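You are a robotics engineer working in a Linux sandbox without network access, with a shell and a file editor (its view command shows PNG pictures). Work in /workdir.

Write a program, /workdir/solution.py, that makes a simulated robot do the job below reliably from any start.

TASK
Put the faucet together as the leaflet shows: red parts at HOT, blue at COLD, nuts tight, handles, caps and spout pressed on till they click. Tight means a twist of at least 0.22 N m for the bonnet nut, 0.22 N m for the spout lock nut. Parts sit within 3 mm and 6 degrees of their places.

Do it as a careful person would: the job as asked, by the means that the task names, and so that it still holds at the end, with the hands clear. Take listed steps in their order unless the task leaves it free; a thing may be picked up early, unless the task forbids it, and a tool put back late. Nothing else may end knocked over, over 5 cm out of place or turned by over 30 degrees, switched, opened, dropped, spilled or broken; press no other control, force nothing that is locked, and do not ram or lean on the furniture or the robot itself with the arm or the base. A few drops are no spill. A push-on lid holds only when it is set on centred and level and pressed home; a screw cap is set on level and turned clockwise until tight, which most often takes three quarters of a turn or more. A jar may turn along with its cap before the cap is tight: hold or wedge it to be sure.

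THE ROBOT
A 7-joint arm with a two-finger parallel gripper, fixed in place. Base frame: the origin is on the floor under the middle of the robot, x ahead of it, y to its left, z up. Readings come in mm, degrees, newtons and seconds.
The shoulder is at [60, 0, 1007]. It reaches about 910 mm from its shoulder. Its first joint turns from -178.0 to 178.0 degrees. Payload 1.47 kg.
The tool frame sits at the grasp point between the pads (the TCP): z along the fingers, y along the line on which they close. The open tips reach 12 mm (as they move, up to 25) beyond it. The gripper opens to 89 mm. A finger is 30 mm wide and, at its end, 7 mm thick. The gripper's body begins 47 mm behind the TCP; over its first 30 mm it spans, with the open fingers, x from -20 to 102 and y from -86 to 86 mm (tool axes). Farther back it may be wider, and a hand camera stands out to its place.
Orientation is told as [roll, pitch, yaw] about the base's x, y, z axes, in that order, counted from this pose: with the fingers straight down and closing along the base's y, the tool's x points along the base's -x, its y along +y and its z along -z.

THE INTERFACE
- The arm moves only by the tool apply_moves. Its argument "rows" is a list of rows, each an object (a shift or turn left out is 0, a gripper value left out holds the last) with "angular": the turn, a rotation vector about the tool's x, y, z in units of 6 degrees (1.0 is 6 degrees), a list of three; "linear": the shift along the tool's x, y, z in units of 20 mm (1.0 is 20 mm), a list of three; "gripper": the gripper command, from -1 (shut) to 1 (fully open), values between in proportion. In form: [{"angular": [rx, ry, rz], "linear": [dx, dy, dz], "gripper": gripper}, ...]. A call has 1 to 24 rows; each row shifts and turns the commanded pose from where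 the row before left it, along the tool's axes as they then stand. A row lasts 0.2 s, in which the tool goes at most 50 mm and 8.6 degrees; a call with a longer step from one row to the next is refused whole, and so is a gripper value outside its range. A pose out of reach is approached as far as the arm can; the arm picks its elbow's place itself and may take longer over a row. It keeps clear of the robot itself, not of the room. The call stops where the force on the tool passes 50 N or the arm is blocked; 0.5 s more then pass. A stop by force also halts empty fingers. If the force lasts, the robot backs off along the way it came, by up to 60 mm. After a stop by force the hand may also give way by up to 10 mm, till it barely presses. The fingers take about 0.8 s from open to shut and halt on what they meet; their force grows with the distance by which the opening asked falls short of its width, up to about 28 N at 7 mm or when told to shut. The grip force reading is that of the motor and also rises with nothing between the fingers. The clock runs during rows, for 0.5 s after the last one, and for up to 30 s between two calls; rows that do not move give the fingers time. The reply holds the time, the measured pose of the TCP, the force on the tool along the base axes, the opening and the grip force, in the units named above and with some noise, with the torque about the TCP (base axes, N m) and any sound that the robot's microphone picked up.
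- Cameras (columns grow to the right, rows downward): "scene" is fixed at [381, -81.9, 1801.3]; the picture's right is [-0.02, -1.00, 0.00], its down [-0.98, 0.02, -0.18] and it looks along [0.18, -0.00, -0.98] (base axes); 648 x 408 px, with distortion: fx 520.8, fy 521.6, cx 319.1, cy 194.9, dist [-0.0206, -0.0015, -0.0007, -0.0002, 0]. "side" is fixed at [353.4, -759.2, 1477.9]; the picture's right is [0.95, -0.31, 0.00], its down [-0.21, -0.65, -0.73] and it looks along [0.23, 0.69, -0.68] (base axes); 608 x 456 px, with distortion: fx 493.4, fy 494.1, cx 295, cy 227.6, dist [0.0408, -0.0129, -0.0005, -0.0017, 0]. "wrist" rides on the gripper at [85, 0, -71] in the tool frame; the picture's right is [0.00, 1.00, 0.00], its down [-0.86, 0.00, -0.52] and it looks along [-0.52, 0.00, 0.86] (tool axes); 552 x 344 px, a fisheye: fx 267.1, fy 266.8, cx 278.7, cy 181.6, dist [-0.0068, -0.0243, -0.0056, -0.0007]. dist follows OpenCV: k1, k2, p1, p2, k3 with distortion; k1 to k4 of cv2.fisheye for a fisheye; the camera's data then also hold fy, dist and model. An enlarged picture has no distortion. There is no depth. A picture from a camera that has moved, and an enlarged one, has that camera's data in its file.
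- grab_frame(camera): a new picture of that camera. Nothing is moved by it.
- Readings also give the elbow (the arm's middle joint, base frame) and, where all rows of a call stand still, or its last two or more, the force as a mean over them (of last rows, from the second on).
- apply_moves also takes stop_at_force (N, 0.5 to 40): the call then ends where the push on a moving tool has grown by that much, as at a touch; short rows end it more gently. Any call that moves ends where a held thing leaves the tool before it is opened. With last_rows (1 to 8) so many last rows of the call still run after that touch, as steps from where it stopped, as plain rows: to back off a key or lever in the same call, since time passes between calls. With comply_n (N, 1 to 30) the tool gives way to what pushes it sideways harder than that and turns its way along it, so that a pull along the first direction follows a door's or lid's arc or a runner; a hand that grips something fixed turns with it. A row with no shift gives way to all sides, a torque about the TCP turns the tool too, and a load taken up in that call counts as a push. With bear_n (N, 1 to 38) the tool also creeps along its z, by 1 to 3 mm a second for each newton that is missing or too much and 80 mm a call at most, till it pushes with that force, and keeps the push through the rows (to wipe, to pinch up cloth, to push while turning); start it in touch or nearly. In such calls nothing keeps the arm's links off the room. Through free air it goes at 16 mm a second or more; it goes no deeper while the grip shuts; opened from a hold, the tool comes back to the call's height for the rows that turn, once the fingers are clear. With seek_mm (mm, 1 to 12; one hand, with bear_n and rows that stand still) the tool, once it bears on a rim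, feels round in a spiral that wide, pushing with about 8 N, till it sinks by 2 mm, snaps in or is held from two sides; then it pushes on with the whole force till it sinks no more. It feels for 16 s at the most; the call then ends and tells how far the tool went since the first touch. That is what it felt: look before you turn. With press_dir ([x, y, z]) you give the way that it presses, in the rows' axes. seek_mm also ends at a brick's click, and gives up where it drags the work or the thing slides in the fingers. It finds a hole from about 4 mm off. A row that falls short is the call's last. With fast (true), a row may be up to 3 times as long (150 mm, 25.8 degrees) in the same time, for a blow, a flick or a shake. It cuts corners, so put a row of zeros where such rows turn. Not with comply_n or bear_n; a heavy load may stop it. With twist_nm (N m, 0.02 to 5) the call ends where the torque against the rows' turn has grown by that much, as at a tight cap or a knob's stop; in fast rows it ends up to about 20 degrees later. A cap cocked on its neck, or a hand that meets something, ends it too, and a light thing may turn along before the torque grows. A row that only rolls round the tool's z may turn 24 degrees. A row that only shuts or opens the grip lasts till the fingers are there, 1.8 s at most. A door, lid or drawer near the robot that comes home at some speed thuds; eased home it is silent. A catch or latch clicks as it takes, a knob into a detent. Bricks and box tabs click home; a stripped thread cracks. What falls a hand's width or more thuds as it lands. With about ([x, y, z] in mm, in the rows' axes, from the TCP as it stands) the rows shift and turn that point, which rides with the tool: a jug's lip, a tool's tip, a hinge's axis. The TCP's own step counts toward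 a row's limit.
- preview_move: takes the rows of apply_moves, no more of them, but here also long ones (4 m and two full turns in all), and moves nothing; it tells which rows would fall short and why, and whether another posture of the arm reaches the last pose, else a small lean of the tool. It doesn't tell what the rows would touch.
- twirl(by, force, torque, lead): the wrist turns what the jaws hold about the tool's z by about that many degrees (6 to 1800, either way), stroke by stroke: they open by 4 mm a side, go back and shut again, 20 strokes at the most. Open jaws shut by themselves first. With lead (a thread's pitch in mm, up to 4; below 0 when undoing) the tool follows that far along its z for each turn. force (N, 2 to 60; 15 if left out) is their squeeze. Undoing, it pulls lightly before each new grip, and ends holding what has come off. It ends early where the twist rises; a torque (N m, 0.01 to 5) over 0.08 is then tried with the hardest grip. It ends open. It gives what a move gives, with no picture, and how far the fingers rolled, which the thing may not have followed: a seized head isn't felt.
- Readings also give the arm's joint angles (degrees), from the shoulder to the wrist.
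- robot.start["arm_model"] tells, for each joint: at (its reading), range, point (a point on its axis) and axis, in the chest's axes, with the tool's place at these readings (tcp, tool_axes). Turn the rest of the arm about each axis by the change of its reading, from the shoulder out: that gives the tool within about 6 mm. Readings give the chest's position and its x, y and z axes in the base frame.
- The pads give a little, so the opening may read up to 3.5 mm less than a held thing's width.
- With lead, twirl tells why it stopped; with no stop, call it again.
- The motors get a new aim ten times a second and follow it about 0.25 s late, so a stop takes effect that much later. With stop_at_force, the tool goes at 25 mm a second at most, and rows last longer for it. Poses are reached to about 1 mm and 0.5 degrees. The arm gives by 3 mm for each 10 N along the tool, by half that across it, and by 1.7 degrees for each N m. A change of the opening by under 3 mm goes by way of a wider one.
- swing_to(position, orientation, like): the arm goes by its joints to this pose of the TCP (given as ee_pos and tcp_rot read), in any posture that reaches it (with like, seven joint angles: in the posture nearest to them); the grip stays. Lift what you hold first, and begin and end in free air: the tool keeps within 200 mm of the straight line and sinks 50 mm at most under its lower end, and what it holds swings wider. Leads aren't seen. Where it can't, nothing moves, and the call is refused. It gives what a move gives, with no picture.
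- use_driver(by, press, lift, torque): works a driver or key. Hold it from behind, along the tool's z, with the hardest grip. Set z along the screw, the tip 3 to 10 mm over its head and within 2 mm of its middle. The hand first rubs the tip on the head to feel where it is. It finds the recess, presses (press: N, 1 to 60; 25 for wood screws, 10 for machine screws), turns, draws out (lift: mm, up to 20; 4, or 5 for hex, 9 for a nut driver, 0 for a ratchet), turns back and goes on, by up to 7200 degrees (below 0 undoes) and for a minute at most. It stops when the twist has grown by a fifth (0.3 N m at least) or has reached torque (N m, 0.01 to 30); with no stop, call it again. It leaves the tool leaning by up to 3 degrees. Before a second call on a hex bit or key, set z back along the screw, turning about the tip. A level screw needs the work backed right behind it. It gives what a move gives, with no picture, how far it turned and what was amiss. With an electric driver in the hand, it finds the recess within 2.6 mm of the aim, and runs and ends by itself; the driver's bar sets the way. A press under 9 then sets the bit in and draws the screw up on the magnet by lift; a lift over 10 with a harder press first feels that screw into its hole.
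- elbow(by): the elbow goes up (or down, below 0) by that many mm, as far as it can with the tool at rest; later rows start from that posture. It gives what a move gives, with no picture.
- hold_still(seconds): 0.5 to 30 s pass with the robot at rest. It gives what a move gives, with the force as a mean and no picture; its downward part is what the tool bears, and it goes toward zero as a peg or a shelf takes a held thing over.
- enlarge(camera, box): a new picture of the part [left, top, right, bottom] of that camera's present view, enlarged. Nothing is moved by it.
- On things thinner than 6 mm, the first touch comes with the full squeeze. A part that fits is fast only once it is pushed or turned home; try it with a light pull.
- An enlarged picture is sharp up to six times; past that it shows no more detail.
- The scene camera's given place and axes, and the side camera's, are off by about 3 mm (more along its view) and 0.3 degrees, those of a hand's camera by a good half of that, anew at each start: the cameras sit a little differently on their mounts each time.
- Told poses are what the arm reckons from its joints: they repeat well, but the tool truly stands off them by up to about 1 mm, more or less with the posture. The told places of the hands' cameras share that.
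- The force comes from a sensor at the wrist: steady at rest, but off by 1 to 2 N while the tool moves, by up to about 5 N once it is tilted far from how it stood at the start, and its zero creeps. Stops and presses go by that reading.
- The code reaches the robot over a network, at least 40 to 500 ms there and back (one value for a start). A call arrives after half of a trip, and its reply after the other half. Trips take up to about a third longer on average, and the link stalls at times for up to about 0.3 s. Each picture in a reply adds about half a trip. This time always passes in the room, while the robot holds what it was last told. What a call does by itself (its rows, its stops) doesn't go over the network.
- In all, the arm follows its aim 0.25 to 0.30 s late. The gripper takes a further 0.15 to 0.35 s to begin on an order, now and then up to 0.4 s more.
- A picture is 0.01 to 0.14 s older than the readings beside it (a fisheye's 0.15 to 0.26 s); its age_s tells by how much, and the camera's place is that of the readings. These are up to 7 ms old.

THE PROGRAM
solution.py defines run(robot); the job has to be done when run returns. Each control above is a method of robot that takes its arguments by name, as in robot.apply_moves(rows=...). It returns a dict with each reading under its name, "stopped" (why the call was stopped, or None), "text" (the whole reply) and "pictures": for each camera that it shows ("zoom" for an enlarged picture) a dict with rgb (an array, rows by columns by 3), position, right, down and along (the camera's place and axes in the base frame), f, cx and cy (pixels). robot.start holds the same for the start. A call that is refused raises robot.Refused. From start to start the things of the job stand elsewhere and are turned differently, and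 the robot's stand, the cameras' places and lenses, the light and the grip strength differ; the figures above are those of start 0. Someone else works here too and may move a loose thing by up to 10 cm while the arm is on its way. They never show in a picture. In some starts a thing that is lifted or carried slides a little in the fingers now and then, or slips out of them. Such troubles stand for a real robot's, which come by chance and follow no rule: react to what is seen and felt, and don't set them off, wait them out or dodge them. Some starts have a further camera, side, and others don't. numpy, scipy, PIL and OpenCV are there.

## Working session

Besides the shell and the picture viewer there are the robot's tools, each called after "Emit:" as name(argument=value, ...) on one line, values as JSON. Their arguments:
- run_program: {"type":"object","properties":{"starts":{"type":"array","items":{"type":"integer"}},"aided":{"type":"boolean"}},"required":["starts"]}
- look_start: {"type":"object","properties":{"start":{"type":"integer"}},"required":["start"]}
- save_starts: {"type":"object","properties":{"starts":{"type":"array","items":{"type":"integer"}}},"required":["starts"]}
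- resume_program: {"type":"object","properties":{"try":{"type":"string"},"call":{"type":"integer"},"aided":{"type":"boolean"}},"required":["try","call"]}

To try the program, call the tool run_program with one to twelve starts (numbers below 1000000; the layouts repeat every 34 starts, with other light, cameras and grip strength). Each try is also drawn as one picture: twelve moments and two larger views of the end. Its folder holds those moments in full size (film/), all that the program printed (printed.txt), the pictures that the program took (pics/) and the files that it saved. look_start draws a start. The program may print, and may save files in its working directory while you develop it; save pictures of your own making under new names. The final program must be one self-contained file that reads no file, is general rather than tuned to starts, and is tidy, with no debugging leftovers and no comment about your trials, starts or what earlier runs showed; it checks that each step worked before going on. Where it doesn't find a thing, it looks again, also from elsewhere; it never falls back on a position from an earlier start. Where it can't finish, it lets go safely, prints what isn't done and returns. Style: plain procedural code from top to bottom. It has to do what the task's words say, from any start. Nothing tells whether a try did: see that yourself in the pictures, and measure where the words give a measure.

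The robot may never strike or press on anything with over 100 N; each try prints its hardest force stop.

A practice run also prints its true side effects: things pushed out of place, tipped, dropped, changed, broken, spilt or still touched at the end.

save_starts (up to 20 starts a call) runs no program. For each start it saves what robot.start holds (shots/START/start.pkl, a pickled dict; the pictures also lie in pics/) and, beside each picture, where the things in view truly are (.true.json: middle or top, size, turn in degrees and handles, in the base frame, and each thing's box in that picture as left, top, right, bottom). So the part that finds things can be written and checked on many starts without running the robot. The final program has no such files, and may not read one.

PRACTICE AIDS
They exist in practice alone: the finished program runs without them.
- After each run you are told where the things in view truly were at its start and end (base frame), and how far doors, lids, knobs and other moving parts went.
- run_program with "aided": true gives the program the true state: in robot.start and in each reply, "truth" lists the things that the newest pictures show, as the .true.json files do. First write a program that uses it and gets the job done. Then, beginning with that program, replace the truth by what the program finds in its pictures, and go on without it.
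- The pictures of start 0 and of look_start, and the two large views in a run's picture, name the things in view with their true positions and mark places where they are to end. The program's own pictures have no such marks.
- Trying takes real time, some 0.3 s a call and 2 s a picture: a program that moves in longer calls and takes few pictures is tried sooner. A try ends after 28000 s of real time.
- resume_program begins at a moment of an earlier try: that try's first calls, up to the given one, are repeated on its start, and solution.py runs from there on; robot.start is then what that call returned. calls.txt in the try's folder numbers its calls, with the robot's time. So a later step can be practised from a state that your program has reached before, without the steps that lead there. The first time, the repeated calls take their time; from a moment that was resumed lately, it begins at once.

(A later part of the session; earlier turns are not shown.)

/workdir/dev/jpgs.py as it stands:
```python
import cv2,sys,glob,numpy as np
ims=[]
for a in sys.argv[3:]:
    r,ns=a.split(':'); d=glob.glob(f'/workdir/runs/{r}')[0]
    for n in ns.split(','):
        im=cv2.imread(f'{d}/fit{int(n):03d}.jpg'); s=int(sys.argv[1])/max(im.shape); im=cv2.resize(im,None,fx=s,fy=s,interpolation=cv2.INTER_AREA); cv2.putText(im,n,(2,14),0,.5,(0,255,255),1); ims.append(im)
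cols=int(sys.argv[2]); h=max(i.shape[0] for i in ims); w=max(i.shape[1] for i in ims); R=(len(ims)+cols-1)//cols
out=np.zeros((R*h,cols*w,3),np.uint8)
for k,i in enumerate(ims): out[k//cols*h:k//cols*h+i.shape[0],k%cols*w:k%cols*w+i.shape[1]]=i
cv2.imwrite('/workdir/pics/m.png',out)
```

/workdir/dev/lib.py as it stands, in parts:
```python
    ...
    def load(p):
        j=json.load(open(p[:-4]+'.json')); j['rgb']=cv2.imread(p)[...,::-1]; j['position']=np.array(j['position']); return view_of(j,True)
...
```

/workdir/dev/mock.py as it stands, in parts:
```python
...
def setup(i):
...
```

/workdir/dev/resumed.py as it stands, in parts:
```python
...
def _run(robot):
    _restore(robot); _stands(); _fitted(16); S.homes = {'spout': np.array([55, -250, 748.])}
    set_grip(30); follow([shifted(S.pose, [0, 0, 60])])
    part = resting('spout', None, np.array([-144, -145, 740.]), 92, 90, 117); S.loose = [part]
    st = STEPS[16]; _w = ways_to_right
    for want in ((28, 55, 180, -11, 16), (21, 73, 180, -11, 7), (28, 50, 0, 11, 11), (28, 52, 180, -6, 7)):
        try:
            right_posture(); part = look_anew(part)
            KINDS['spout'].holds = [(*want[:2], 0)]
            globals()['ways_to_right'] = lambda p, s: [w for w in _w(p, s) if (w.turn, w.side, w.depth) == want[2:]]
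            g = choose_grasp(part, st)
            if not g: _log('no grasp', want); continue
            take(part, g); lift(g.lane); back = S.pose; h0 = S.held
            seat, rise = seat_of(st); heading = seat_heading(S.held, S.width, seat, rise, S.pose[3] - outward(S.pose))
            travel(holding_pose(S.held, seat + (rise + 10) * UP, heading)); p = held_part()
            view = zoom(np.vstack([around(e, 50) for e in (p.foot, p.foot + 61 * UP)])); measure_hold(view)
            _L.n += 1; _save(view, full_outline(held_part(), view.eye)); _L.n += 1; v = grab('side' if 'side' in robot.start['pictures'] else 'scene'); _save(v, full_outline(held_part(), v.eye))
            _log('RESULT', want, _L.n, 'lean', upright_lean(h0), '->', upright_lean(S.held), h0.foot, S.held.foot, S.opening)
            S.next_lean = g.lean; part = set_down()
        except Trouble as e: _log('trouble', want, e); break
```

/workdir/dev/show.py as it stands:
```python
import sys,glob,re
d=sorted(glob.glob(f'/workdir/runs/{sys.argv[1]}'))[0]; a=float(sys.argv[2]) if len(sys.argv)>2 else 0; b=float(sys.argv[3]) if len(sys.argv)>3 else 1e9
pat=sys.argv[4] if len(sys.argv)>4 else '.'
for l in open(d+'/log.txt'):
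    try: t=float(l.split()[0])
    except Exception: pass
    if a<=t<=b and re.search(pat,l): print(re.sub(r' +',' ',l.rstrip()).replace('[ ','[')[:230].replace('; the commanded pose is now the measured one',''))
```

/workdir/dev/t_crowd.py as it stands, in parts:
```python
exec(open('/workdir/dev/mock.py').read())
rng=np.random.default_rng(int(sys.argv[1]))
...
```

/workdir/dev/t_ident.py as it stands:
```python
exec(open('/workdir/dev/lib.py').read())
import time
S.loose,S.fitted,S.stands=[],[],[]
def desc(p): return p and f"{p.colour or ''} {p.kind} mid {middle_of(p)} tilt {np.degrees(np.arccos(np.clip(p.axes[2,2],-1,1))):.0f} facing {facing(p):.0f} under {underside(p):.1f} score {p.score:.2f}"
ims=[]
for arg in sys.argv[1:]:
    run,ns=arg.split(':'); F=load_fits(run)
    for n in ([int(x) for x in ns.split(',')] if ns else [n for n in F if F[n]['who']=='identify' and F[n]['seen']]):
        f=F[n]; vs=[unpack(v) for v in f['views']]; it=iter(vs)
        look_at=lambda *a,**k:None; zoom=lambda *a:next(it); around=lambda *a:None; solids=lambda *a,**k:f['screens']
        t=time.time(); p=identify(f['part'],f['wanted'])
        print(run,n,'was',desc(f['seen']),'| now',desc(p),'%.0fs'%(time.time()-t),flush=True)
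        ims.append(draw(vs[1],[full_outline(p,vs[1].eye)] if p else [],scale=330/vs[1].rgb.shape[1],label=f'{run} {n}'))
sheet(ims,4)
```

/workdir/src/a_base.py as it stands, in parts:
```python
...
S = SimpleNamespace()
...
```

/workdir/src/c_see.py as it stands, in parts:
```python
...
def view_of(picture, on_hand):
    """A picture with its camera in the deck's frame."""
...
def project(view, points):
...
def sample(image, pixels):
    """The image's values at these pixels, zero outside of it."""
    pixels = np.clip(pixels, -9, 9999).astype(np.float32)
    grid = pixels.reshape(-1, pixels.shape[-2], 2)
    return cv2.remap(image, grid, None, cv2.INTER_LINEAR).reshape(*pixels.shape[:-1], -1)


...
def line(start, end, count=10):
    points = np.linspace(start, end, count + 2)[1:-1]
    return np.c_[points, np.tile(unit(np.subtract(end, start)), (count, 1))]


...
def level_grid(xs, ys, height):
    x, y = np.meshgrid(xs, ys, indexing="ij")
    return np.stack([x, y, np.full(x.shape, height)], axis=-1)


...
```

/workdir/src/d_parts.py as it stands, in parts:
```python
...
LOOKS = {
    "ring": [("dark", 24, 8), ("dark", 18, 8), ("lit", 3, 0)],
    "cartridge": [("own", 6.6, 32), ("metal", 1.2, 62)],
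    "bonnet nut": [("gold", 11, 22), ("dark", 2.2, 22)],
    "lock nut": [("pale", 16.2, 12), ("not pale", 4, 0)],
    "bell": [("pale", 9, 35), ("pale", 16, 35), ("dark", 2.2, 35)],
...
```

```bash
cd /workdir; cat > /tmp/t_tab.py <<'EOF'
exec(open('/workdir/dev/mock.py').read())
ims=[]; P=[]
for i in range(20):
    m=setup(i); P+=[p.foot for p in S.loose if p.kind in LOOKS]
    if i in (0,1,3,7,10,13):
        v=view_of(m.start['pictures']['scene'],False); g=level_grid(np.arange(330,-330,-2.),np.arange(450,-450,-2.),740)
        im=np.clip(sample(v.rgb,project(v,g)),0,255).astype(np.uint8).copy()
        for x in (-250,): cv2.line(im,(0,(330-x)//2),(450,(330-x)//2),(0,255,0))
        for y in (-330,330): cv2.line(im,((450-y)//2,0),((450-y)//2,330),(0,255,0))
        cv2.putText(im,str(i),(3,15),0,.5,(255,255,0)); ims.append(im)
P=np.array(P); print(P.min(0),P.max(0), np.sort(P[:,1])[[0,1,2,3,-4,-3,-2,-1]], np.sort(P[:,0])[[0,1,2,3,-4,-3,-2,-1]])
cv2.imwrite('/workdir/pics/m.png',np.vstack([np.hstack(ims[:3]),np.hstack(ims[3:])])[...,::-1])
EOF
python3 /tmp/t_tab.py
```

```text
[-246.2 -328.4  740. ] [192.2 332.7 740. ] [-328.4 -308.6 -307.9 -295.9  308.   308.7  313.6  332.7] [-246.2 -237.7 -237.7 -237.7  138.5  142.   166.8  192.2]
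```

View /workdir/pics/m.png

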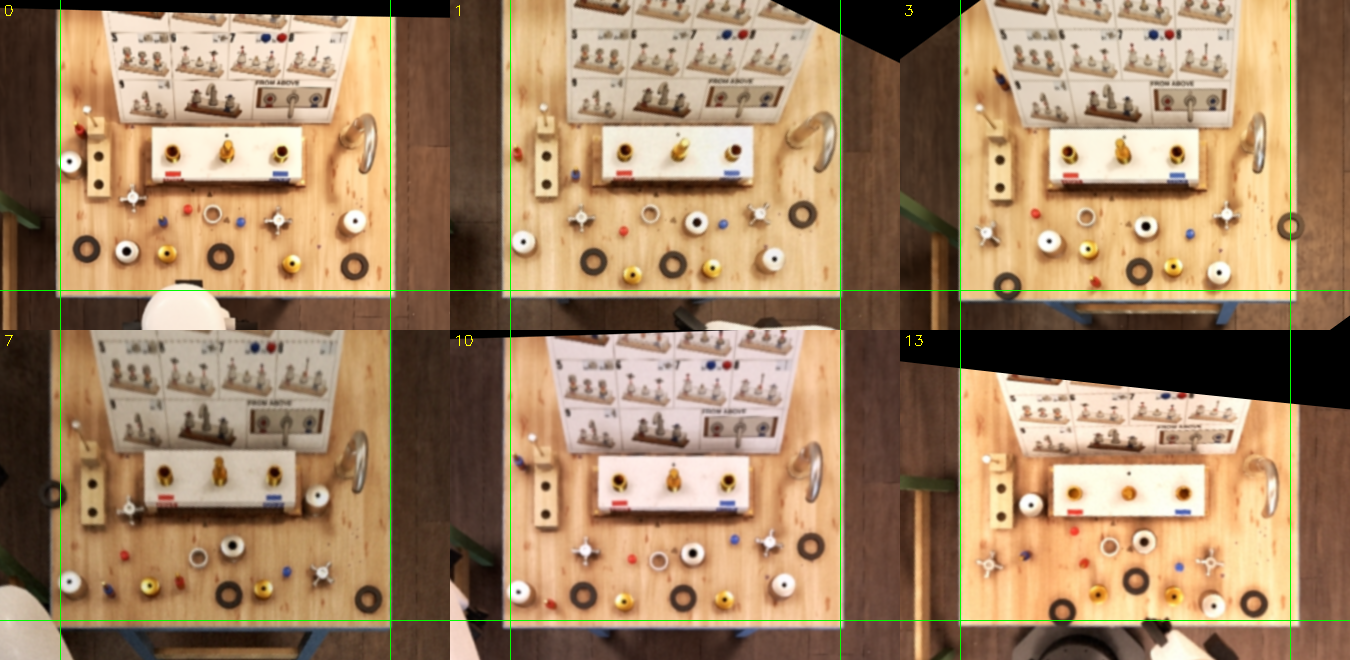

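```bash
cd /workdir; python3 dev/show.py 038_start73 860 899 | grep -v "settle" | cut -c1-150; python3 dev/jpgs.py 330 4 038_start74:8,11,14 038_start73:62,63,64,66,69; cat runs/03[3-8]*/log.txt | grep identify | grep -v "> None" | sed -E 's/.*-> +(red |blue )?([a-z ]+) mid.*tilt ([0-9]+).*score ([0-9.]+).*/\2 \4/' | sort | awk '{k=$0; sub(/ [0-9.]+$/,"",k); a[k]=a[k]" "$NF} END{for(k in a) print k":"a[k]}'
```

```text
 863 ease left -13.0 push [-2. -0.1 13.4]
 865 lower 3 gap 0.1 F [2.5 -2. -0.2] xy [-0.4 -99.5]
 871 ~ ['the tool went since the first touch: [0.9, 0.7, 0.0]', 'stopped in row 4: it sank and bears again, or is held from two sides'] F [-0.7 -1.4 0
 874 lower 3 gap 2.8 F [-1.2 -1.3 -0.5] xy [0. -99.4]
 877 lower 16 gap 0.4 F [-3. -0.9 0.7] xy [0.1 -99.4]
 878 lower 3 gap 0.4 F [-0.8 -1.2 -0.1] xy [0.1 -99.4]
 882 fit 66 fitted handle at [0.8 -101.6 873.9] d [-0.5 0.4 0.3] rot [0.3 -3.5 -0. ] share 0.83 n 112
 882 fit 67 measure_mate stem at [-0.4 -100.4 798. ] d [-0.4 1.2 0. ] rot [0. 0. 0.] share 0.92 n 37
 888 lower 4 gap 14.2 F [-0.3 -0. 0.6] xy [0.7 -100.7]
 893 fit 68 fitted handle at [-0. -102.6 873.5] d [-0.6 -0.1 0.1] rot [0.5 -0.7 0. ] share 0.87 n 112
 893 fit 69 measure_mate stem at [2. -102.8 798. ] d [2. -1.2 0. ] rot [0. 0. 0.] share 0.84 n 31
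 897 lower 4 gap 14.1 F [-0.4 -0.7 -0.4] xy [1. -102.3]
 899 !! install Trouble no free way for the hand | pose [2.3 -102.7 903.8 135.4 -1.9] open 42.8
  1832  !! identify Trouble the arm was stopped on its way | pose [-39.5 116.5 958.4 -97.2 -11.7] open: 88.9
  1473  !! identify Trouble the arm was stopped on its way | pose [  55.1   31.1  881.2 -100.3   11.9] open: 88.8
rod: 0.49 0.52 0.55
bell: 0.51 0.51 0.55 0.67 0.68 0.68 0.70 0.70 0.70 0.72
cap: 0.58 0.61 0.62 0.64 0.67 0.78 0.84 0.86 0.86 0.87 0.88 0.89 0.89 0.90 0.91 0.92
   600  !! identify Trouble the arm was stopped on its way | pose [  58.7   53.7  889.  -101.6    5.8] open: 88.8
cartridge: 0.65 0.66 0.68 0.68 0.68 0.70 0.71 0.73 0.74 0.78 0.79 0.79 0.80 0.80 0.81 0.81 0.82
ring: 0.47 0.81 0.82 0.82 0.87 0.88 0.89 0.89
   233  !! identify Trouble the arm was stopped on its way | pose [-161.7  159.   909.9  -23.   -11.3] open: 88.9
spout: 0.49 0.50 0.53 0.54 0.54 0.54 0.54 0.55 0.56 0.58 0.70 0.70 0.70 0.70 0.70 0.70 0.70 0.70 0.70 0.70 0.71 0.71 0.71 0.71 0.71 0.71 0.71 0.71 0.71 0.72 0.72 0.72 0.72 0.72 0.72 0.73
   277  !! identify Trouble the arm was stopped on its way | pose [-140.9  163.7  911.    48.3  -11.9] open: 88.4
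lock nut: 0.85 0.87 0.87 0.88 0.88 0.88 0.91 0.91
handle: 0.55 0.55 0.56 0.56 0.57 0.57 0.58 0.58 0.58 0.60 0.62
  1141  !! identify Trouble the arm was stopped on its way | pose [-38.3  84.4 958.4 -95.  -10.5] open: 88.9
collar: 0.63 0.71 0.73 0.78 0.81
bonnet nut: 0.74 0.81 0.84 0.87 0.87 0.88 0.89 0.90
```

View /workdir/pics/m.png

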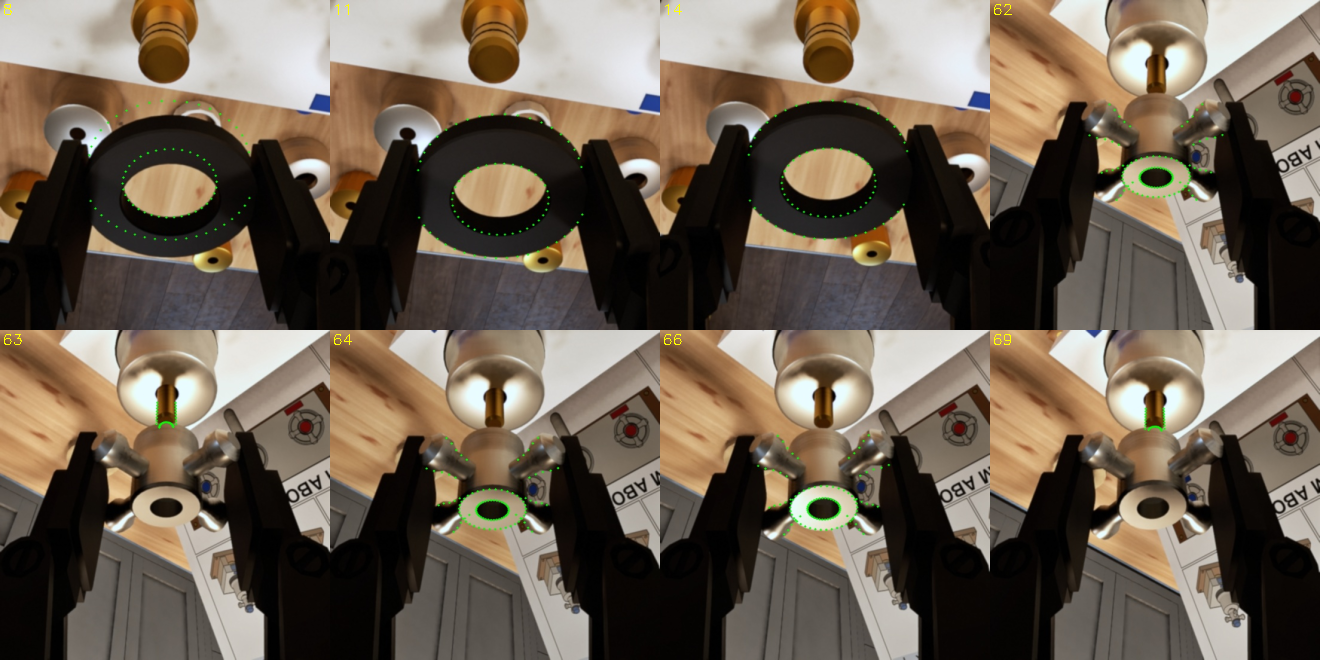

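```bash
cd /workdir; grep -B2 "!! \(identify\|survey\|look_on\|take\).*stopped on its way" runs/03[3-8]*/log.txt | grep " ~ " | sed -E 's/ +/ /g' | cut -c1-330 | head -12; echo; python3 dev/show.py 038_start69 1400 1e9 | grep -v "finds\|swing\|swung\|None" | head -12 | cut -c1-220; grep -h "identify.*> *rod\|identify.*> *bell.*0\.5" runs/03[3-8]*/log.txt | sed -E 's/ +/ /g' | cut -c1-200
```

```text
runs/034_start1/log.txt- 1141 ~ ['out of reach, approached as far as the arm can: row 3 (row 3: joint 1 at its end (1 is at the shoulder); short by 1.0 mm and 5.0 degrees)'] F [-0.9 0.4 -0.2] open 88.9 pose [-38.3 84.4 958.4 -95. -10.5]
runs/034_start1/log.txt- 1832 ~ ['out of reach, approached as far as the arm can: row 2 (row 2: joint 1 at its end (1 is at the shoulder); short by 2.0 mm and 5.0 degrees)'] F [-0.6 -0.2 -0.2] open 88.9 pose [-39.5 116.5 958.4 -97.2 -11.7]
runs/034_start7/log.txt- 600 ~ ['out of reach, approached as far as the arm can: row 10 (row 10: joint 1 at its end (1 is at the shoulder); short by 33.0 mm and 6.0 degrees)'] F [0.3 0.3 0.1] open 88.8 pose [ 58.7 53.7 889. -101.6 5.8]
runs/034_start7/log.txt- 1473 ~ ['out of reach, approached as far as the arm can: row 9 (row 9: joint 1 at its end (1 is at the shoulder); short by 33.0 mm and 6.0 degrees)'] F [0.9 1.3 1.3] open 88.8 pose [ 55.1 31.1 881.2 -100.3 11.9]
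runs/035_start11/log.txt- 1122 ~ ["out of reach, approached as far as the arm can: row 3 (row 3: the arm would meet the robot's body; short by 10.0 mm and 0.0 degrees)"] F [ 0.5 0.6 -0.5] open 88.8 pose [ -93.7 222.7 1017.3 12.7 18.2]
runs/035_start11/log.txt- 1417 ~ ["out of reach, approached as far as the arm can: row 3 (row 3: the arm would meet the robot's body; short by 10.0 mm and 0.0 degrees)"] F [1.1 0.6 0.3] open 88.8 pose [ -93.9 222.8 1017.1 12.9 18.1]
runs/035_start14/log.txt- 277 ~ ['out of reach, approached as far as the arm can: row 8 (row 8: joint 6, 7 at its end (1 is at the shoulder); short by 1.0 mm and 6.0 degrees)'] F [ 0.4 0.2 -0.1] open 88.4 pose [-140.9 163.7 911. 48.3 -11.9]
runs/035_start16/log.txt- 233 ~ ['out of reach, approached as far as the arm can: row 12 (row 12: joint 5, 6 at its end (1 is at the shoulder); short by 3.0 mm and 6.0 degrees)'] F [-0.1 -0.2 0.2] open 88.9 pose [-161.7 159. 909.9 -23. -11.3]

 1445 identify 105 rod mid [-81.5 73.5 745.6] tilt 88 facing 0 under 740.0 score 0.53 -> rod mid [-55.5 87.8 746.6] tilt 87 facing 91 under 740.0 score 0.52 15s
 1445 survey [('spout', [56, -250, 748], 0.6), ('rod', [-55, 27, 743], 0.52)] missing []
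 1445 == STEP rod in its hole real 965 calls 400
 1445 pick rod [-54.9 26.9 743. ] pose [-50.8 139.6 771.7 135.5 -20. ] side 13 slack 49 rod mid [-55.5 87.8 746.6] tilt 87 facing 91 under 740.0 score 0.52 depth 7 hold (15, 116, 0) next -20
 1454 fit 106 look_closely rod at [-57.8 21.9 743. ] d [0.1 -0. 0. ] rot [0. 0. 0.2] share 0.66 n 106
 1462 picked open 26.4 grip 26.6 held [-60.3 -1.4 54.3] j [43.1, 35.8, 0.9, 104.9, -30.6, 25.7, -111.4]
 1463 !! install Trouble the rod could not be lifted | pose [-47.3 145.9 779.5 137.3 -19.9] open 26.0
 1466 !! set_down Trouble no free spot on the table | pose [-47.5 145.8 779.7 137.5 -20.1] open 25.6
 1497 !! set_down Trouble no free spot on the table | pose [-47.9 146.1 780.2 137.3 -20. ] open 25.2
 1529 !! set_down Trouble no free spot on the table | pose [-48.4 146.4 780.7 137.1 -20. ] open 24.8
 1560 !! set_down Trouble no free spot on the table | pose [-48.5 146.8 780.8 136.5 -20. ] open 24.4
 1592 !! set_down Trouble no free spot on the table | pose [-48.5 146.9 780.9 136.5 -20. ] open 24.4
 1045 identify 69 bell mid [ 75.7 157.3 764.2] tilt 97 facing -175 under 740.0 score 0.50 -> bell mid [ 66.9 142.3 765.8] tilt 97 facing -180 under 741.6 score 0.51 12s
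 1207 identify 78 bell mid [ 66.9 142.3 765.8] tilt 97 facing -180 under 741.6 score 0.51 -> bell mid [ 66.1 145. 764.9] tilt 100 facing 180 under 740.0 score 0.51 13s
 1482 identify 88 bell mid [-244.7 37.7 764.2] tilt 97 facing -0 under 740.0 score 0.80 -> bell mid [-228.4 21.9 764.6] tilt 95 facing 106 under 740.0 score 0.55 16s
 1228 identify 92 rod mid [-76.6 266.5 745.6] tilt 88 facing 0 under 740.0 score 0.86 -> rod mid [-74.9 256.3 746.4] tilt 87 facing 91 under 740.0 score 0.55 10s
 1061 identify 85 rod mid [ 70.3 -78.4 745.6] tilt 88 facing 0 under 740.0 score 0.95 -> rod mid [ 84.7 -97.8 748.6] tilt 86 facing 91 under 741.5 score 0.49 14s
 1445 identify 105 rod mid [-81.5 73.5 745.6] tilt 88 facing 0 under 740.0 score 0.53 -> rod mid [-55.5 87.8 746.6] tilt 87 facing 91 under 740.0 score 0.52 15s
```

```bash
cd /workdir; grep -l "identify 92 rod" runs/03*/log.txt; grep -l "identify 69  *bell mid \[ *75" runs/03*/log.txt;  grep -l "identify 88  *bell" runs/03*/log.txt; ls runs/*/close.pkl; python3 - <<'EOF'
import glob,re
for f in sorted(glob.glob('/workdir/runs/03[3-8]*/log.txt')):
    for l in open(f):
        m=re.search(r'identify (\d+) .*-> +(rod|bell|ring|handle|cap|red cap|blue cap) mid.*score (0\.[45]\d)',l)
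        if m: print(f.split('/')[-2],*m.groups(),end='; ')
EOF
```

```text
runs/034_start3/log.txt
runs/034_start3/log.txt
runs/032_start12/close.pkl
034_start2 66 handle 0.57; 034_start2 72 handle 0.58; 034_start2 77 handle 0.58; 034_start3 69 bell 0.51; 034_start3 78 bell 0.51; 034_start3 88 bell 0.55; 034_start4 65 handle 0.56; 035_start10 69 handle 0.58; 035_start13 87 red cap 0.58; 035_start14 70 handle 0.57; 035_start16 72 handle 0.56; 035_start16 78 handle 0.55; 035_start16 83 handle 0.55; 035_start8 92 rod 0.55; 038_start69 85 rod 0.49; 038_start69 105 rod 0.52; 038_start75 40 ring 0.47; 
```

```bash
cd /workdir; OMP_NUM_THREADS=1 python3 dev/t_ident.py 035_start8:92 038_start69:105 034_start3:88 035_start16:72 2>&1 | cut -c1-220; python3 - <<'EOF'
import pickle
d=pickle.load(open('/workdir/runs/032_start12/close.pkl','rb')); print([(s[0],s[1][:2].tolist()) for s in d['shots']][::3])
EOF
```

```text
035_start8 92 was  rod mid [-75.03 255.8  746.45] tilt 87 facing 90 under 740.0 score 0.55 | now  rod mid [-74.88 256.24 746.31] tilt 87 facing 91 under 740.0 score 0.56 5s
038_start69 105 was  rod mid [-58.56  82.8  746.59] tilt 87 facing 91 under 740.0 score 0.52 | now  rod mid [-55.92  87.82 746.83] tilt 88 facing 90 under 741.0 score 0.51 5s
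034_start3 88 was  bell mid [-229.19   24.33  764.62] tilt 95 facing 105 under 740.0 score 0.55 | now  bell mid [-228.43   21.87  764.65] tilt 95 facing 106 under 740.0 score 0.48 5s
035_start16 72 was  handle mid [-62.87 115.06 757.13] tilt 54 facing -160 under 740.0 score 0.56 | now  handle mid [-62.81 114.92 756.97] tilt 53 facing -161 under 740.1 score 0.56 8s
[('bell', [-181.0, 219.0]), ('nut180', [-190.0, 259.0]), ('spout', [-150.0, 195.0]), ('handle', [-12.0, 182.0]), ('cap', [-162.0, 82.0]), ('nut', [-161.0, 31.0]), ('collar', [-122.0, -28.0]), ('cap180', [-170.0, -42.0]), ('cartridge', [-82.0, -161.0]), ('rod', [-119.0, -210.0]), ('bell', [-146.0, -198.0]), ('handle', [-155.0, -234.0])]
```

View /workdir/pics/m.png

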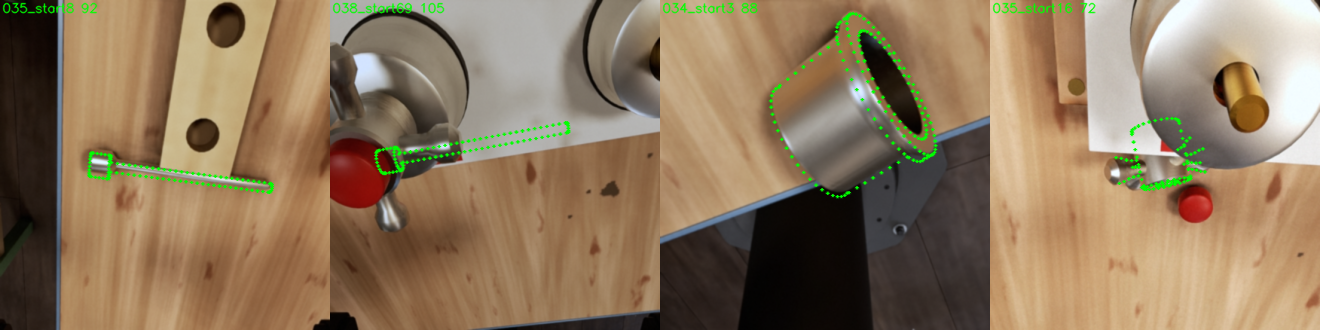

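```bash
cd /workdir; ls; wc -l src/*.py; cat src/a_base.py src/b_space.py
```

```text
dev
pics
runs
shots
solution.py
src
start0
  153 src/a_base.py
  199 src/b_space.py
  282 src/c_see.py
  180 src/d_parts.py
  269 src/da_find.py
   35 src/db_steps.py
  208 src/e_grasp.py
  407 src/f_handle.py
   39 src/g_run.py
 1772 total
"""Puts the widespread faucet together as its leaflet shows.

Lengths are in mm and angles in degrees. Once the deck is found, places are told in its
frame: the origin is on the floor under the middle post, x points to the leaflet, y to the
HOT side and z up. A pose of the hand is [x, y, z, heading, lean]: the TCP, the direction
in which the hand's camera stands out, and how far the fingers point that way.
"""
from collections import Counter
from itertools import product
from types import SimpleNamespace

import cv2
import numpy as np
from scipy.ndimage import maximum_filter1d, uniform_filter1d
from scipy.optimize import least_squares
from scipy.sparse import csr_matrix
from scipy.sparse.csgraph import dijkstra
from scipy.spatial import cKDTree
from scipy.spatial.transform import Rotation

TABLE = 740.0
DECK = 798.0
HOT, MIDDLE, COLD, ROD_HOLE = (0.0, 101.6), (0.0, 0.0), (0.0, -101.6), (38.0, 0.0)
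FINGERS_DOWN = np.diag([-1.0, 1.0, -1.0])
UP = np.array([0.0, 0.0, 1.0])
WIDE_OPEN = 88.8

# What is known at the moment: the robot's readings, the deck's place and the parts.
S = SimpleNamespace()


class Trouble(Exception):
    """A step did not work."""


# ---------------------------------------------------------------- frames and robot calls

def about(axis, angle):
    return Rotation.from_euler(axis, angle, degrees=True).as_matrix()


def unit(vector):
    return vector / (np.linalg.norm(vector, axis=-1, keepdims=True) + 1e-12)


def wrap(angle, period=360):
    return (angle + period / 2) % period - period / 2


def bearing(vector):
    return np.degrees(np.arctan2(vector[1], vector[0]))


def hand_axes(heading, lean):
    return about("z", heading + 180) @ FINGERS_DOWN @ about("y", lean)


def outward(place):
    """The direction from the shoulder to a place."""
    return bearing(place[:2] - S.shoulder[:2])


def make_pose(tcp, heading, lean):
    return np.r_[tcp, outward(tcp) + wrap(heading - outward(tcp)), lean]


def shifted(pose, shift):
    return pose + np.r_[shift, 0, 0]


def note(reply):
    S.reply = reply
    S.opening = reply["opening"]
    S.shoulder = S.frame.T @ (np.add(reply["chest position"], [60, 0, 0]) - S.origin)
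    S.tcp = S.frame.T @ (reply["ee_pos"] - S.origin)
    S.axes = S.frame.T @ about("xyz", reply["tcp_rot"]) @ FINGERS_DOWN
    S.force = S.frame.T @ reply["ft_force"]
    S.pose = make_pose(S.tcp, bearing(S.axes[:, 1]) + 90, np.degrees(np.arcsin(S.axes[2, 0])))
    S.clicked = S.clicked or "snap" in reply["text"] or "click" in reply["text"]
    return reply


def move_frame(place, turn):
    """Puts the frame's origin at a place of the present frame and turns it."""
    S.origin = S.origin + S.frame @ [place[0], place[1], 0]
    S.frame = S.frame @ about("z", turn)
    note(S.reply)


def send(rows, **options):
    """Runs rows; True if they all ran."""
    for first in range(0, len(rows), 24):
        reply = note(S.robot.apply_moves(rows=rows[first:first + 24], **options))
        if reply["stopped"] or "out of reach" in reply["text"]:
            return False
    return True


def grip_value(opening):
    return float(np.clip(2 * opening / WIDE_OPEN - 1, -1, 1))


def set_grip(opening):
    send([{"gripper": grip_value(opening)}])


def nudge(shift, **options):
    """Shifts the hand by a few mm, however it is turned."""
    return send([{"linear": (S.axes.T @ shift / 20).tolist()}, {}, {}], **options)


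def steps_between(start, end, pace):
    count = max(np.linalg.norm(end[:3] - start[:3]) / pace, np.linalg.norm(end[3:] - start[3:]) / 6.5)
    return np.linspace(start, end, int(count) + 2)[1:]


def rows_through(poses, widest_turn):
    rows, tcp, axes = [], S.tcp, S.axes
    for pose in poses:
        turn = Rotation.from_matrix(axes.T @ hand_axes(*pose[3:])).as_rotvec(degrees=True)
        turn *= min(1, widest_turn / (np.linalg.norm(turn) + 1e-9))
        rows.append({"linear": (axes.T @ (pose[:3] - tcp) / 20).tolist(), "angular": (turn / 6).tolist()})
        tcp, axes = pose[:3], axes @ Rotation.from_rotvec(turn, degrees=True).as_matrix()
    return rows


def follow(poses, pace=35.0, rest=1, opening=None, **options):
    """Moves the hand through these poses, `pace` mm a row; True if nothing stopped it."""
    steps = np.vstack([steps_between(a, b, pace) for a, b in zip([S.pose, *poses], poses)])
    rows = rows_through(steps, 8.5) + [{} for _ in range(rest)]
    if opening is not None:
        rows[0]["gripper"] = grip_value(opening)
    return send(rows, **options)


def can_follow(poses):
    """Whether the arm gets through these poses from the posture that it is in."""
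    some = [poses[k] for k in np.unique(np.linspace(0, len(poses) - 1, 24).round().astype(int))]
    return "fall short" not in S.robot.preview_move(rows=rows_through(some, 180))["text"]


def swing(pose):
    """Goes to a pose in free air by the joints, with the elbow upright; False if there is no way."""
    tcp = S.origin + S.frame @ pose[:3]
    turn = Rotation.from_matrix(S.frame @ hand_axes(*pose[3:]) @ FINGERS_DOWN).as_euler("xyz", degrees=True)
    posture = [bearing(tcp - [60, 0, 0]), 0, 0, 100, 0, 70, outward(pose) - pose[3]]
    try:
        note(S.robot.swing_to(position=tcp.tolist(), orientation=turn.tolist(), like=[float(a) for a in posture]))
    except S.robot.Refused:
        return False
    return True


# ---------------------------------------------------------------- room to move

def block(x0, x1, y0, y1, top, bottom=TABLE):
    return [(x0 + x1) / 2, (y0 + y1) / 2, (x1 - x0) / 2, (y1 - y0) / 2, 0, bottom, top, 0]


def column(place, radius, top, bottom=TABLE):
    return [place[0], place[1], 0, 0, radius, bottom, top, 0]


def solids_of(part):
    """A part as balls, or as columns and balls if it is upright."""
    drums, balls = ([], balls_of(part)) if part.axes[2, 2] < 0.98 else (KINDS[part.kind].drums, limbs_of(part))
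    return [column(part.foot, radius, part.foot[2] + top, part.foot[2] + bottom) for radius, bottom, top in drums] + \
        [[x, y, 0, 0, 0, z, z, radius] for x, y, z, radius in balls]


def solids(without=(), over=0.0):
    """All that stands on the table and is higher than `over`."""
    found = [block(-45, 56, -160, 160, 750.5), block(-38, 54, -142, 142, 786), block(-42, 54, -142, 142, DECK, 784),
             column(HOT, 14, 822), column(COLD, 14, 822), column(MIDDLE, 14, 822), column(MIDDLE, 8.5, 858)]
    found += S.stands
    for part in S.loose + S.fitted:
        if not any(part is other for other in without):
            found += solids_of(part)
    found = np.array(found, np.float32)
    return found[found[:, 6] + found[:, 7] > over]


def sideways(x, y, things):
    """How far each place is from each solid's core, seen from above."""
    dx = np.abs(x[:, None] - things[:, 0]) - things[:, 2]
    dy = np.abs(y[:, None] - things[:, 1]) - things[:, 3]
    return np.hypot(np.maximum(dx, 0), np.maximum(dy, 0)) + np.minimum(np.maximum(dx, dy), 0) - things[:, 4]


def distances(points, things):
    """How far each point is from the nearest of the solids and the leaflet."""
    x, y, z = np.asarray(points, np.float32).T
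    nearest = np.maximum(np.maximum((87 - x) * 0.866 + (z - TABLE) * 0.5, np.abs(y) - 217), z - 1010)
    things = things[things[:, 6] > z.min() - 60]
    if len(things):
        side, above = sideways(x, y, things), np.maximum(z[:, None] - things[:, 6], things[:, 5] - z[:, None])
        apart = np.where((side > 0) & (above > 0), np.hypot(side, above), np.maximum(side, above)) - things[:, 7]
        nearest = np.minimum(nearest, apart.min(axis=1))
    return nearest


def tip_reach(opening):
    """How far the finger tips stand beyond the TCP."""
    return np.sqrt(55 ** 2 - (opening / 2 - 8) ** 2) - 29.5


def lattice(low, high, counts, radius):
    points = np.array(list(product(*[np.linspace(*span) for span in zip(low, high, counts)])))
    return np.c_[points, np.full(len(points), radius)]


def hand_balls(opening, trim=0.0):
    """The hand as balls [x, y, z, radius] in the tool's frame; they are generous unless trimmed."""
    tip, inner = tip_reach(opening), opening / 2
    elbow = np.interp(opening, [0, 31, 58, 89], [51, 66, 76, 86]) - 6
    elbow_z = np.interp(opening, [0, 31, 58, 89], [-39, -46, -56, -68])
    finger = np.vstack([
        lattice([-16, inner, tip - 7], [16, inner + 7, tip], [7, 2, 2], 0),
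        lattice([-16, inner, tip - 38], [16, inner + 13, tip - 7], [5, 2, 5], 0),
        np.linspace([0, inner + 10, tip - 46, 11], [0, elbow, elbow_z, 10], 6),
        np.linspace([0, elbow, elbow_z, 10], [0, 40, -100, 14], 5)])
    body = np.vstack([
        lattice([-14, -44, -54], [22, 44, -54], [4, 8, 1], 10),
        lattice([-14, -39, -105], [18, 39, -70], [2, 5, 3], 16),
        lattice([-49, -10, -114], [-40, 10, -88], [2, 3, 3], 11),
        np.linspace([0, 0, -130, 44], [0, 0, -280, 56], 6),
        np.linspace([35, 0, -125, 15], [85, 0, -92, 15], 5),
        [[92, 0, -80, 23]]])
    balls = np.vstack([finger, finger * [1, -1, 1, 1], body])
    return np.c_[balls[:, :3], np.maximum(balls[:, 3] - trim, 0)]


def room(pose, balls, things):
    """The least gap between the hand at a pose and the things about it."""
    points = pose[:3] + balls[:, :3] @ hand_axes(*pose[3:]).T
    return (distances(points, things) - balls[:, 3]).min()


def reachable(pose, leeway=0):
    """Whether the arm gets to a pose without stretching fully or winding up its wrist."""
    along = hand_axes(*pose[3:])[:, 2]
    wrist = pose[:3] - 247 * along - S.shoulder
    ahead = wrist @ along
    span = np.hypot(ahead, np.linalg.norm(wrist - ahead * along) - 76)
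    return span < 636 + leeway and np.hypot(*wrist[:2]) > 170 and abs(pose[3] - outward(pose)) < 160


def clear_height(pose, balls, things, gap):
    """How high the TCP must be for the hand to pass over all that is under it."""
    x, y, z = np.float32(balls[:, :3] @ hand_axes(*pose[3:]).T + [pose[0], pose[1], 0]).T
    radius = np.float32(balls[:, 3] + gap)
    over = (radius[:, None] + things[:, 7]) ** 2 - np.maximum(sideways(x, y, things), 0) ** 2
    heights = np.where(over > 0, things[:, 6] + np.sqrt(np.abs(over)), TABLE + radius[:, None]).max(axis=1)
    over = radius ** 2 - np.maximum(np.abs(y) - 217, 0) ** 2
    leaflet = np.minimum(TABLE + (x - 87) * 1.732 + np.sqrt(np.abs(over)), 1010) + np.sqrt(np.abs(over))
    return (np.maximum(heights, leaflet * (over > 0)) - z).max()


def cheapest_track(start, goal, least_height):
    """The poses on the way between two that stays lowest, and away from the table's edges."""
    low, high = np.minimum(start, goal)[:2] - [130, 90], np.maximum(start, goal)[:2] + [50, 90]
    cells = np.vstack([start[:2], goal[:2], list(product(np.arange(low[0], high[0], 14), np.arange(low[1], high[1], 14)))])
    come, left = (np.linalg.norm(cells - pose[:2], axis=1)[:, None] for pose in (start, goal))
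    poses = start + (goal - start) * come / (come + left + 1e-9)
    poses[:, :2] = cells
    poses[:, 2] = [least_height(pose) for pose in poses]
    near_edge, behind_deck = (cells[:, 0] < -205) | (np.abs(cells[:, 1]) > 285), cells[:, 0] > 40
    costs = 1 + ((poses[:, 2] - poses[:, 2].min()) / 14) ** 1.5 + 3 * near_edge + 30 * behind_deck
    costs += [1e4 * (not reachable(pose)) + 100 * (not reachable(shifted(pose, [6, 0, 30]))) for pose in poses]
    a, b = cKDTree(cells).query_pairs(21, output_type="ndarray").T
    links = csr_matrix(((np.linalg.norm(cells[a] - cells[b], axis=1) + 0.1) * (costs[a] + costs[b]), (a, b)), (len(cells),) * 2)
    towards, track = dijkstra(links, directed=False, indices=1, return_predecessors=True)[1], [0]
    while track[-1] != 1:
        track.append(towards[track[-1]])
    return [start, *uniform_filter1d(poses[track], 3, axis=0)[1:-1], goal]


def drawn_in(pose):
    return shifted(pose, about("z", outward(pose)) @ [-70, 0, 0])


def plan_route(start, goal, opening):
    """Poses that lead to a goal over all that is in the way, or None; a held part is carried low, with room to sag."""
    openings = np.linspace(S.opening, opening, int(abs(opening - S.opening) / 30) + 2)
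    balls, things = np.vstack([hand_balls(width) for width in openings[bool(S.held):]]), solids()
    if S.held:
        balls = np.vstack([balls, balls_of(S.held)])
    else:
        things = np.vstack([things, np.float32(block(-900, 900, -900, 900, TABLE + 58))])
    for gap, manner in product((10, 5), ("lowest", "drawn in") if S.held else ("straight", "drawn in", "lowest")):
        raised = things + np.float32([0, 0, 0, 0, 0, 0, 12 * (S.held is not None and gap == 10), 0])

        def least_height(pose):
            return max(clear_height(pose, balls, raised, gap), 0 if S.held else pose[2])

        track = [start, drawn_in(start), drawn_in(goal), goal] if manner == "drawn in" else [start, goal]
        if manner == "lowest":
            track = cheapest_track(start, goal, least_height)
        poses = np.vstack([start] + [steps_between(a, b, 22 if S.held else 36) for a, b in zip(track, track[1:])])
        between = [least_height((a + b) / 2) for a, b in zip(poses, poses[1:])]
        poses[:, 2] = maximum_filter1d([least_height(pose) for pose in poses], 3)
        poses[:, 2] = np.max([poses[:, 2], between + [0], [0] + between], axis=0)
        poses[0, 2], poses[-1, 2] = max(poses[0, 2], start[2]), max(poses[-1, 2], goal[2])
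        plumb = np.vstack([steps_between(start, poses[0], 10), steps_between(goal, poses[-1], 10)])
        if all(reachable(pose, 5) for pose in poses[len(poses) // 8:]) and \
                all(room(pose, balls, solids()) > min(room(start, balls, solids()) - 2, 0) for pose in plumb):
            route = [start, *poses, goal]
            return [b for a, b in zip(route, route[1:]) if np.abs(b - a).max() > 0.5] or [goal]
    return None


def travel(goal, opening=None):
    """Takes the hand to a pose; if it is stopped, the way that it came is its way out."""
    start, route = S.pose, plan_route(S.pose, goal, S.opening if opening is None else opening)
    if route is None:
        raise Trouble("no free way for the hand")
    if not follow(route, 22 if S.held else 37, 2, opening):
        passed = np.argmin([np.linalg.norm(pose - S.pose) for pose in route])
        S.way_out = [start, *route[:passed]][::-1][:4]
        raise Trouble("the arm was stopped on its way")


def home():
    """A pose high over the front of the table."""
    return make_pose(np.array([-180, 0, 1070.0]), outward(np.zeros(3)), 0)


def can_travel(goal, opening, *then):
    """Whether there is a way to a goal, and on through further poses, that the arm can follow."""
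    route = plan_route(S.pose, goal, opening)
    return route is not None and can_follow([*route, *then])


def upright():
    _, _, upper_arm, _, forearm, wrist, _ = S.reply["joint angles"]
    return abs(upper_arm) < 60 and abs(forearm) < 100 and wrist > 10


def right_posture():
    """Brings the arm back into its upright posture if its elbow has wandered or its wrist has flipped."""
    if upright():
        return
    for _ in range(2):
        for x, (turn, lean) in product((-180, -100), ((0, 0), (0, 55), (S.pose[3] - outward(S.pose), S.pose[4]), (60, 30), (-60, 30))):
            place = np.array([x, np.clip(S.pose[1], -120, 120), 1060])
            pose = make_pose(place, outward(place) + turn, lean)
            if can_travel(pose, S.opening):
                travel(pose)
                if swing(home()) or (swing(pose) and swing(home())):
                    return
        note(S.robot.elbow(by=300))
    raise Trouble("the arm could not be brought upright")
```

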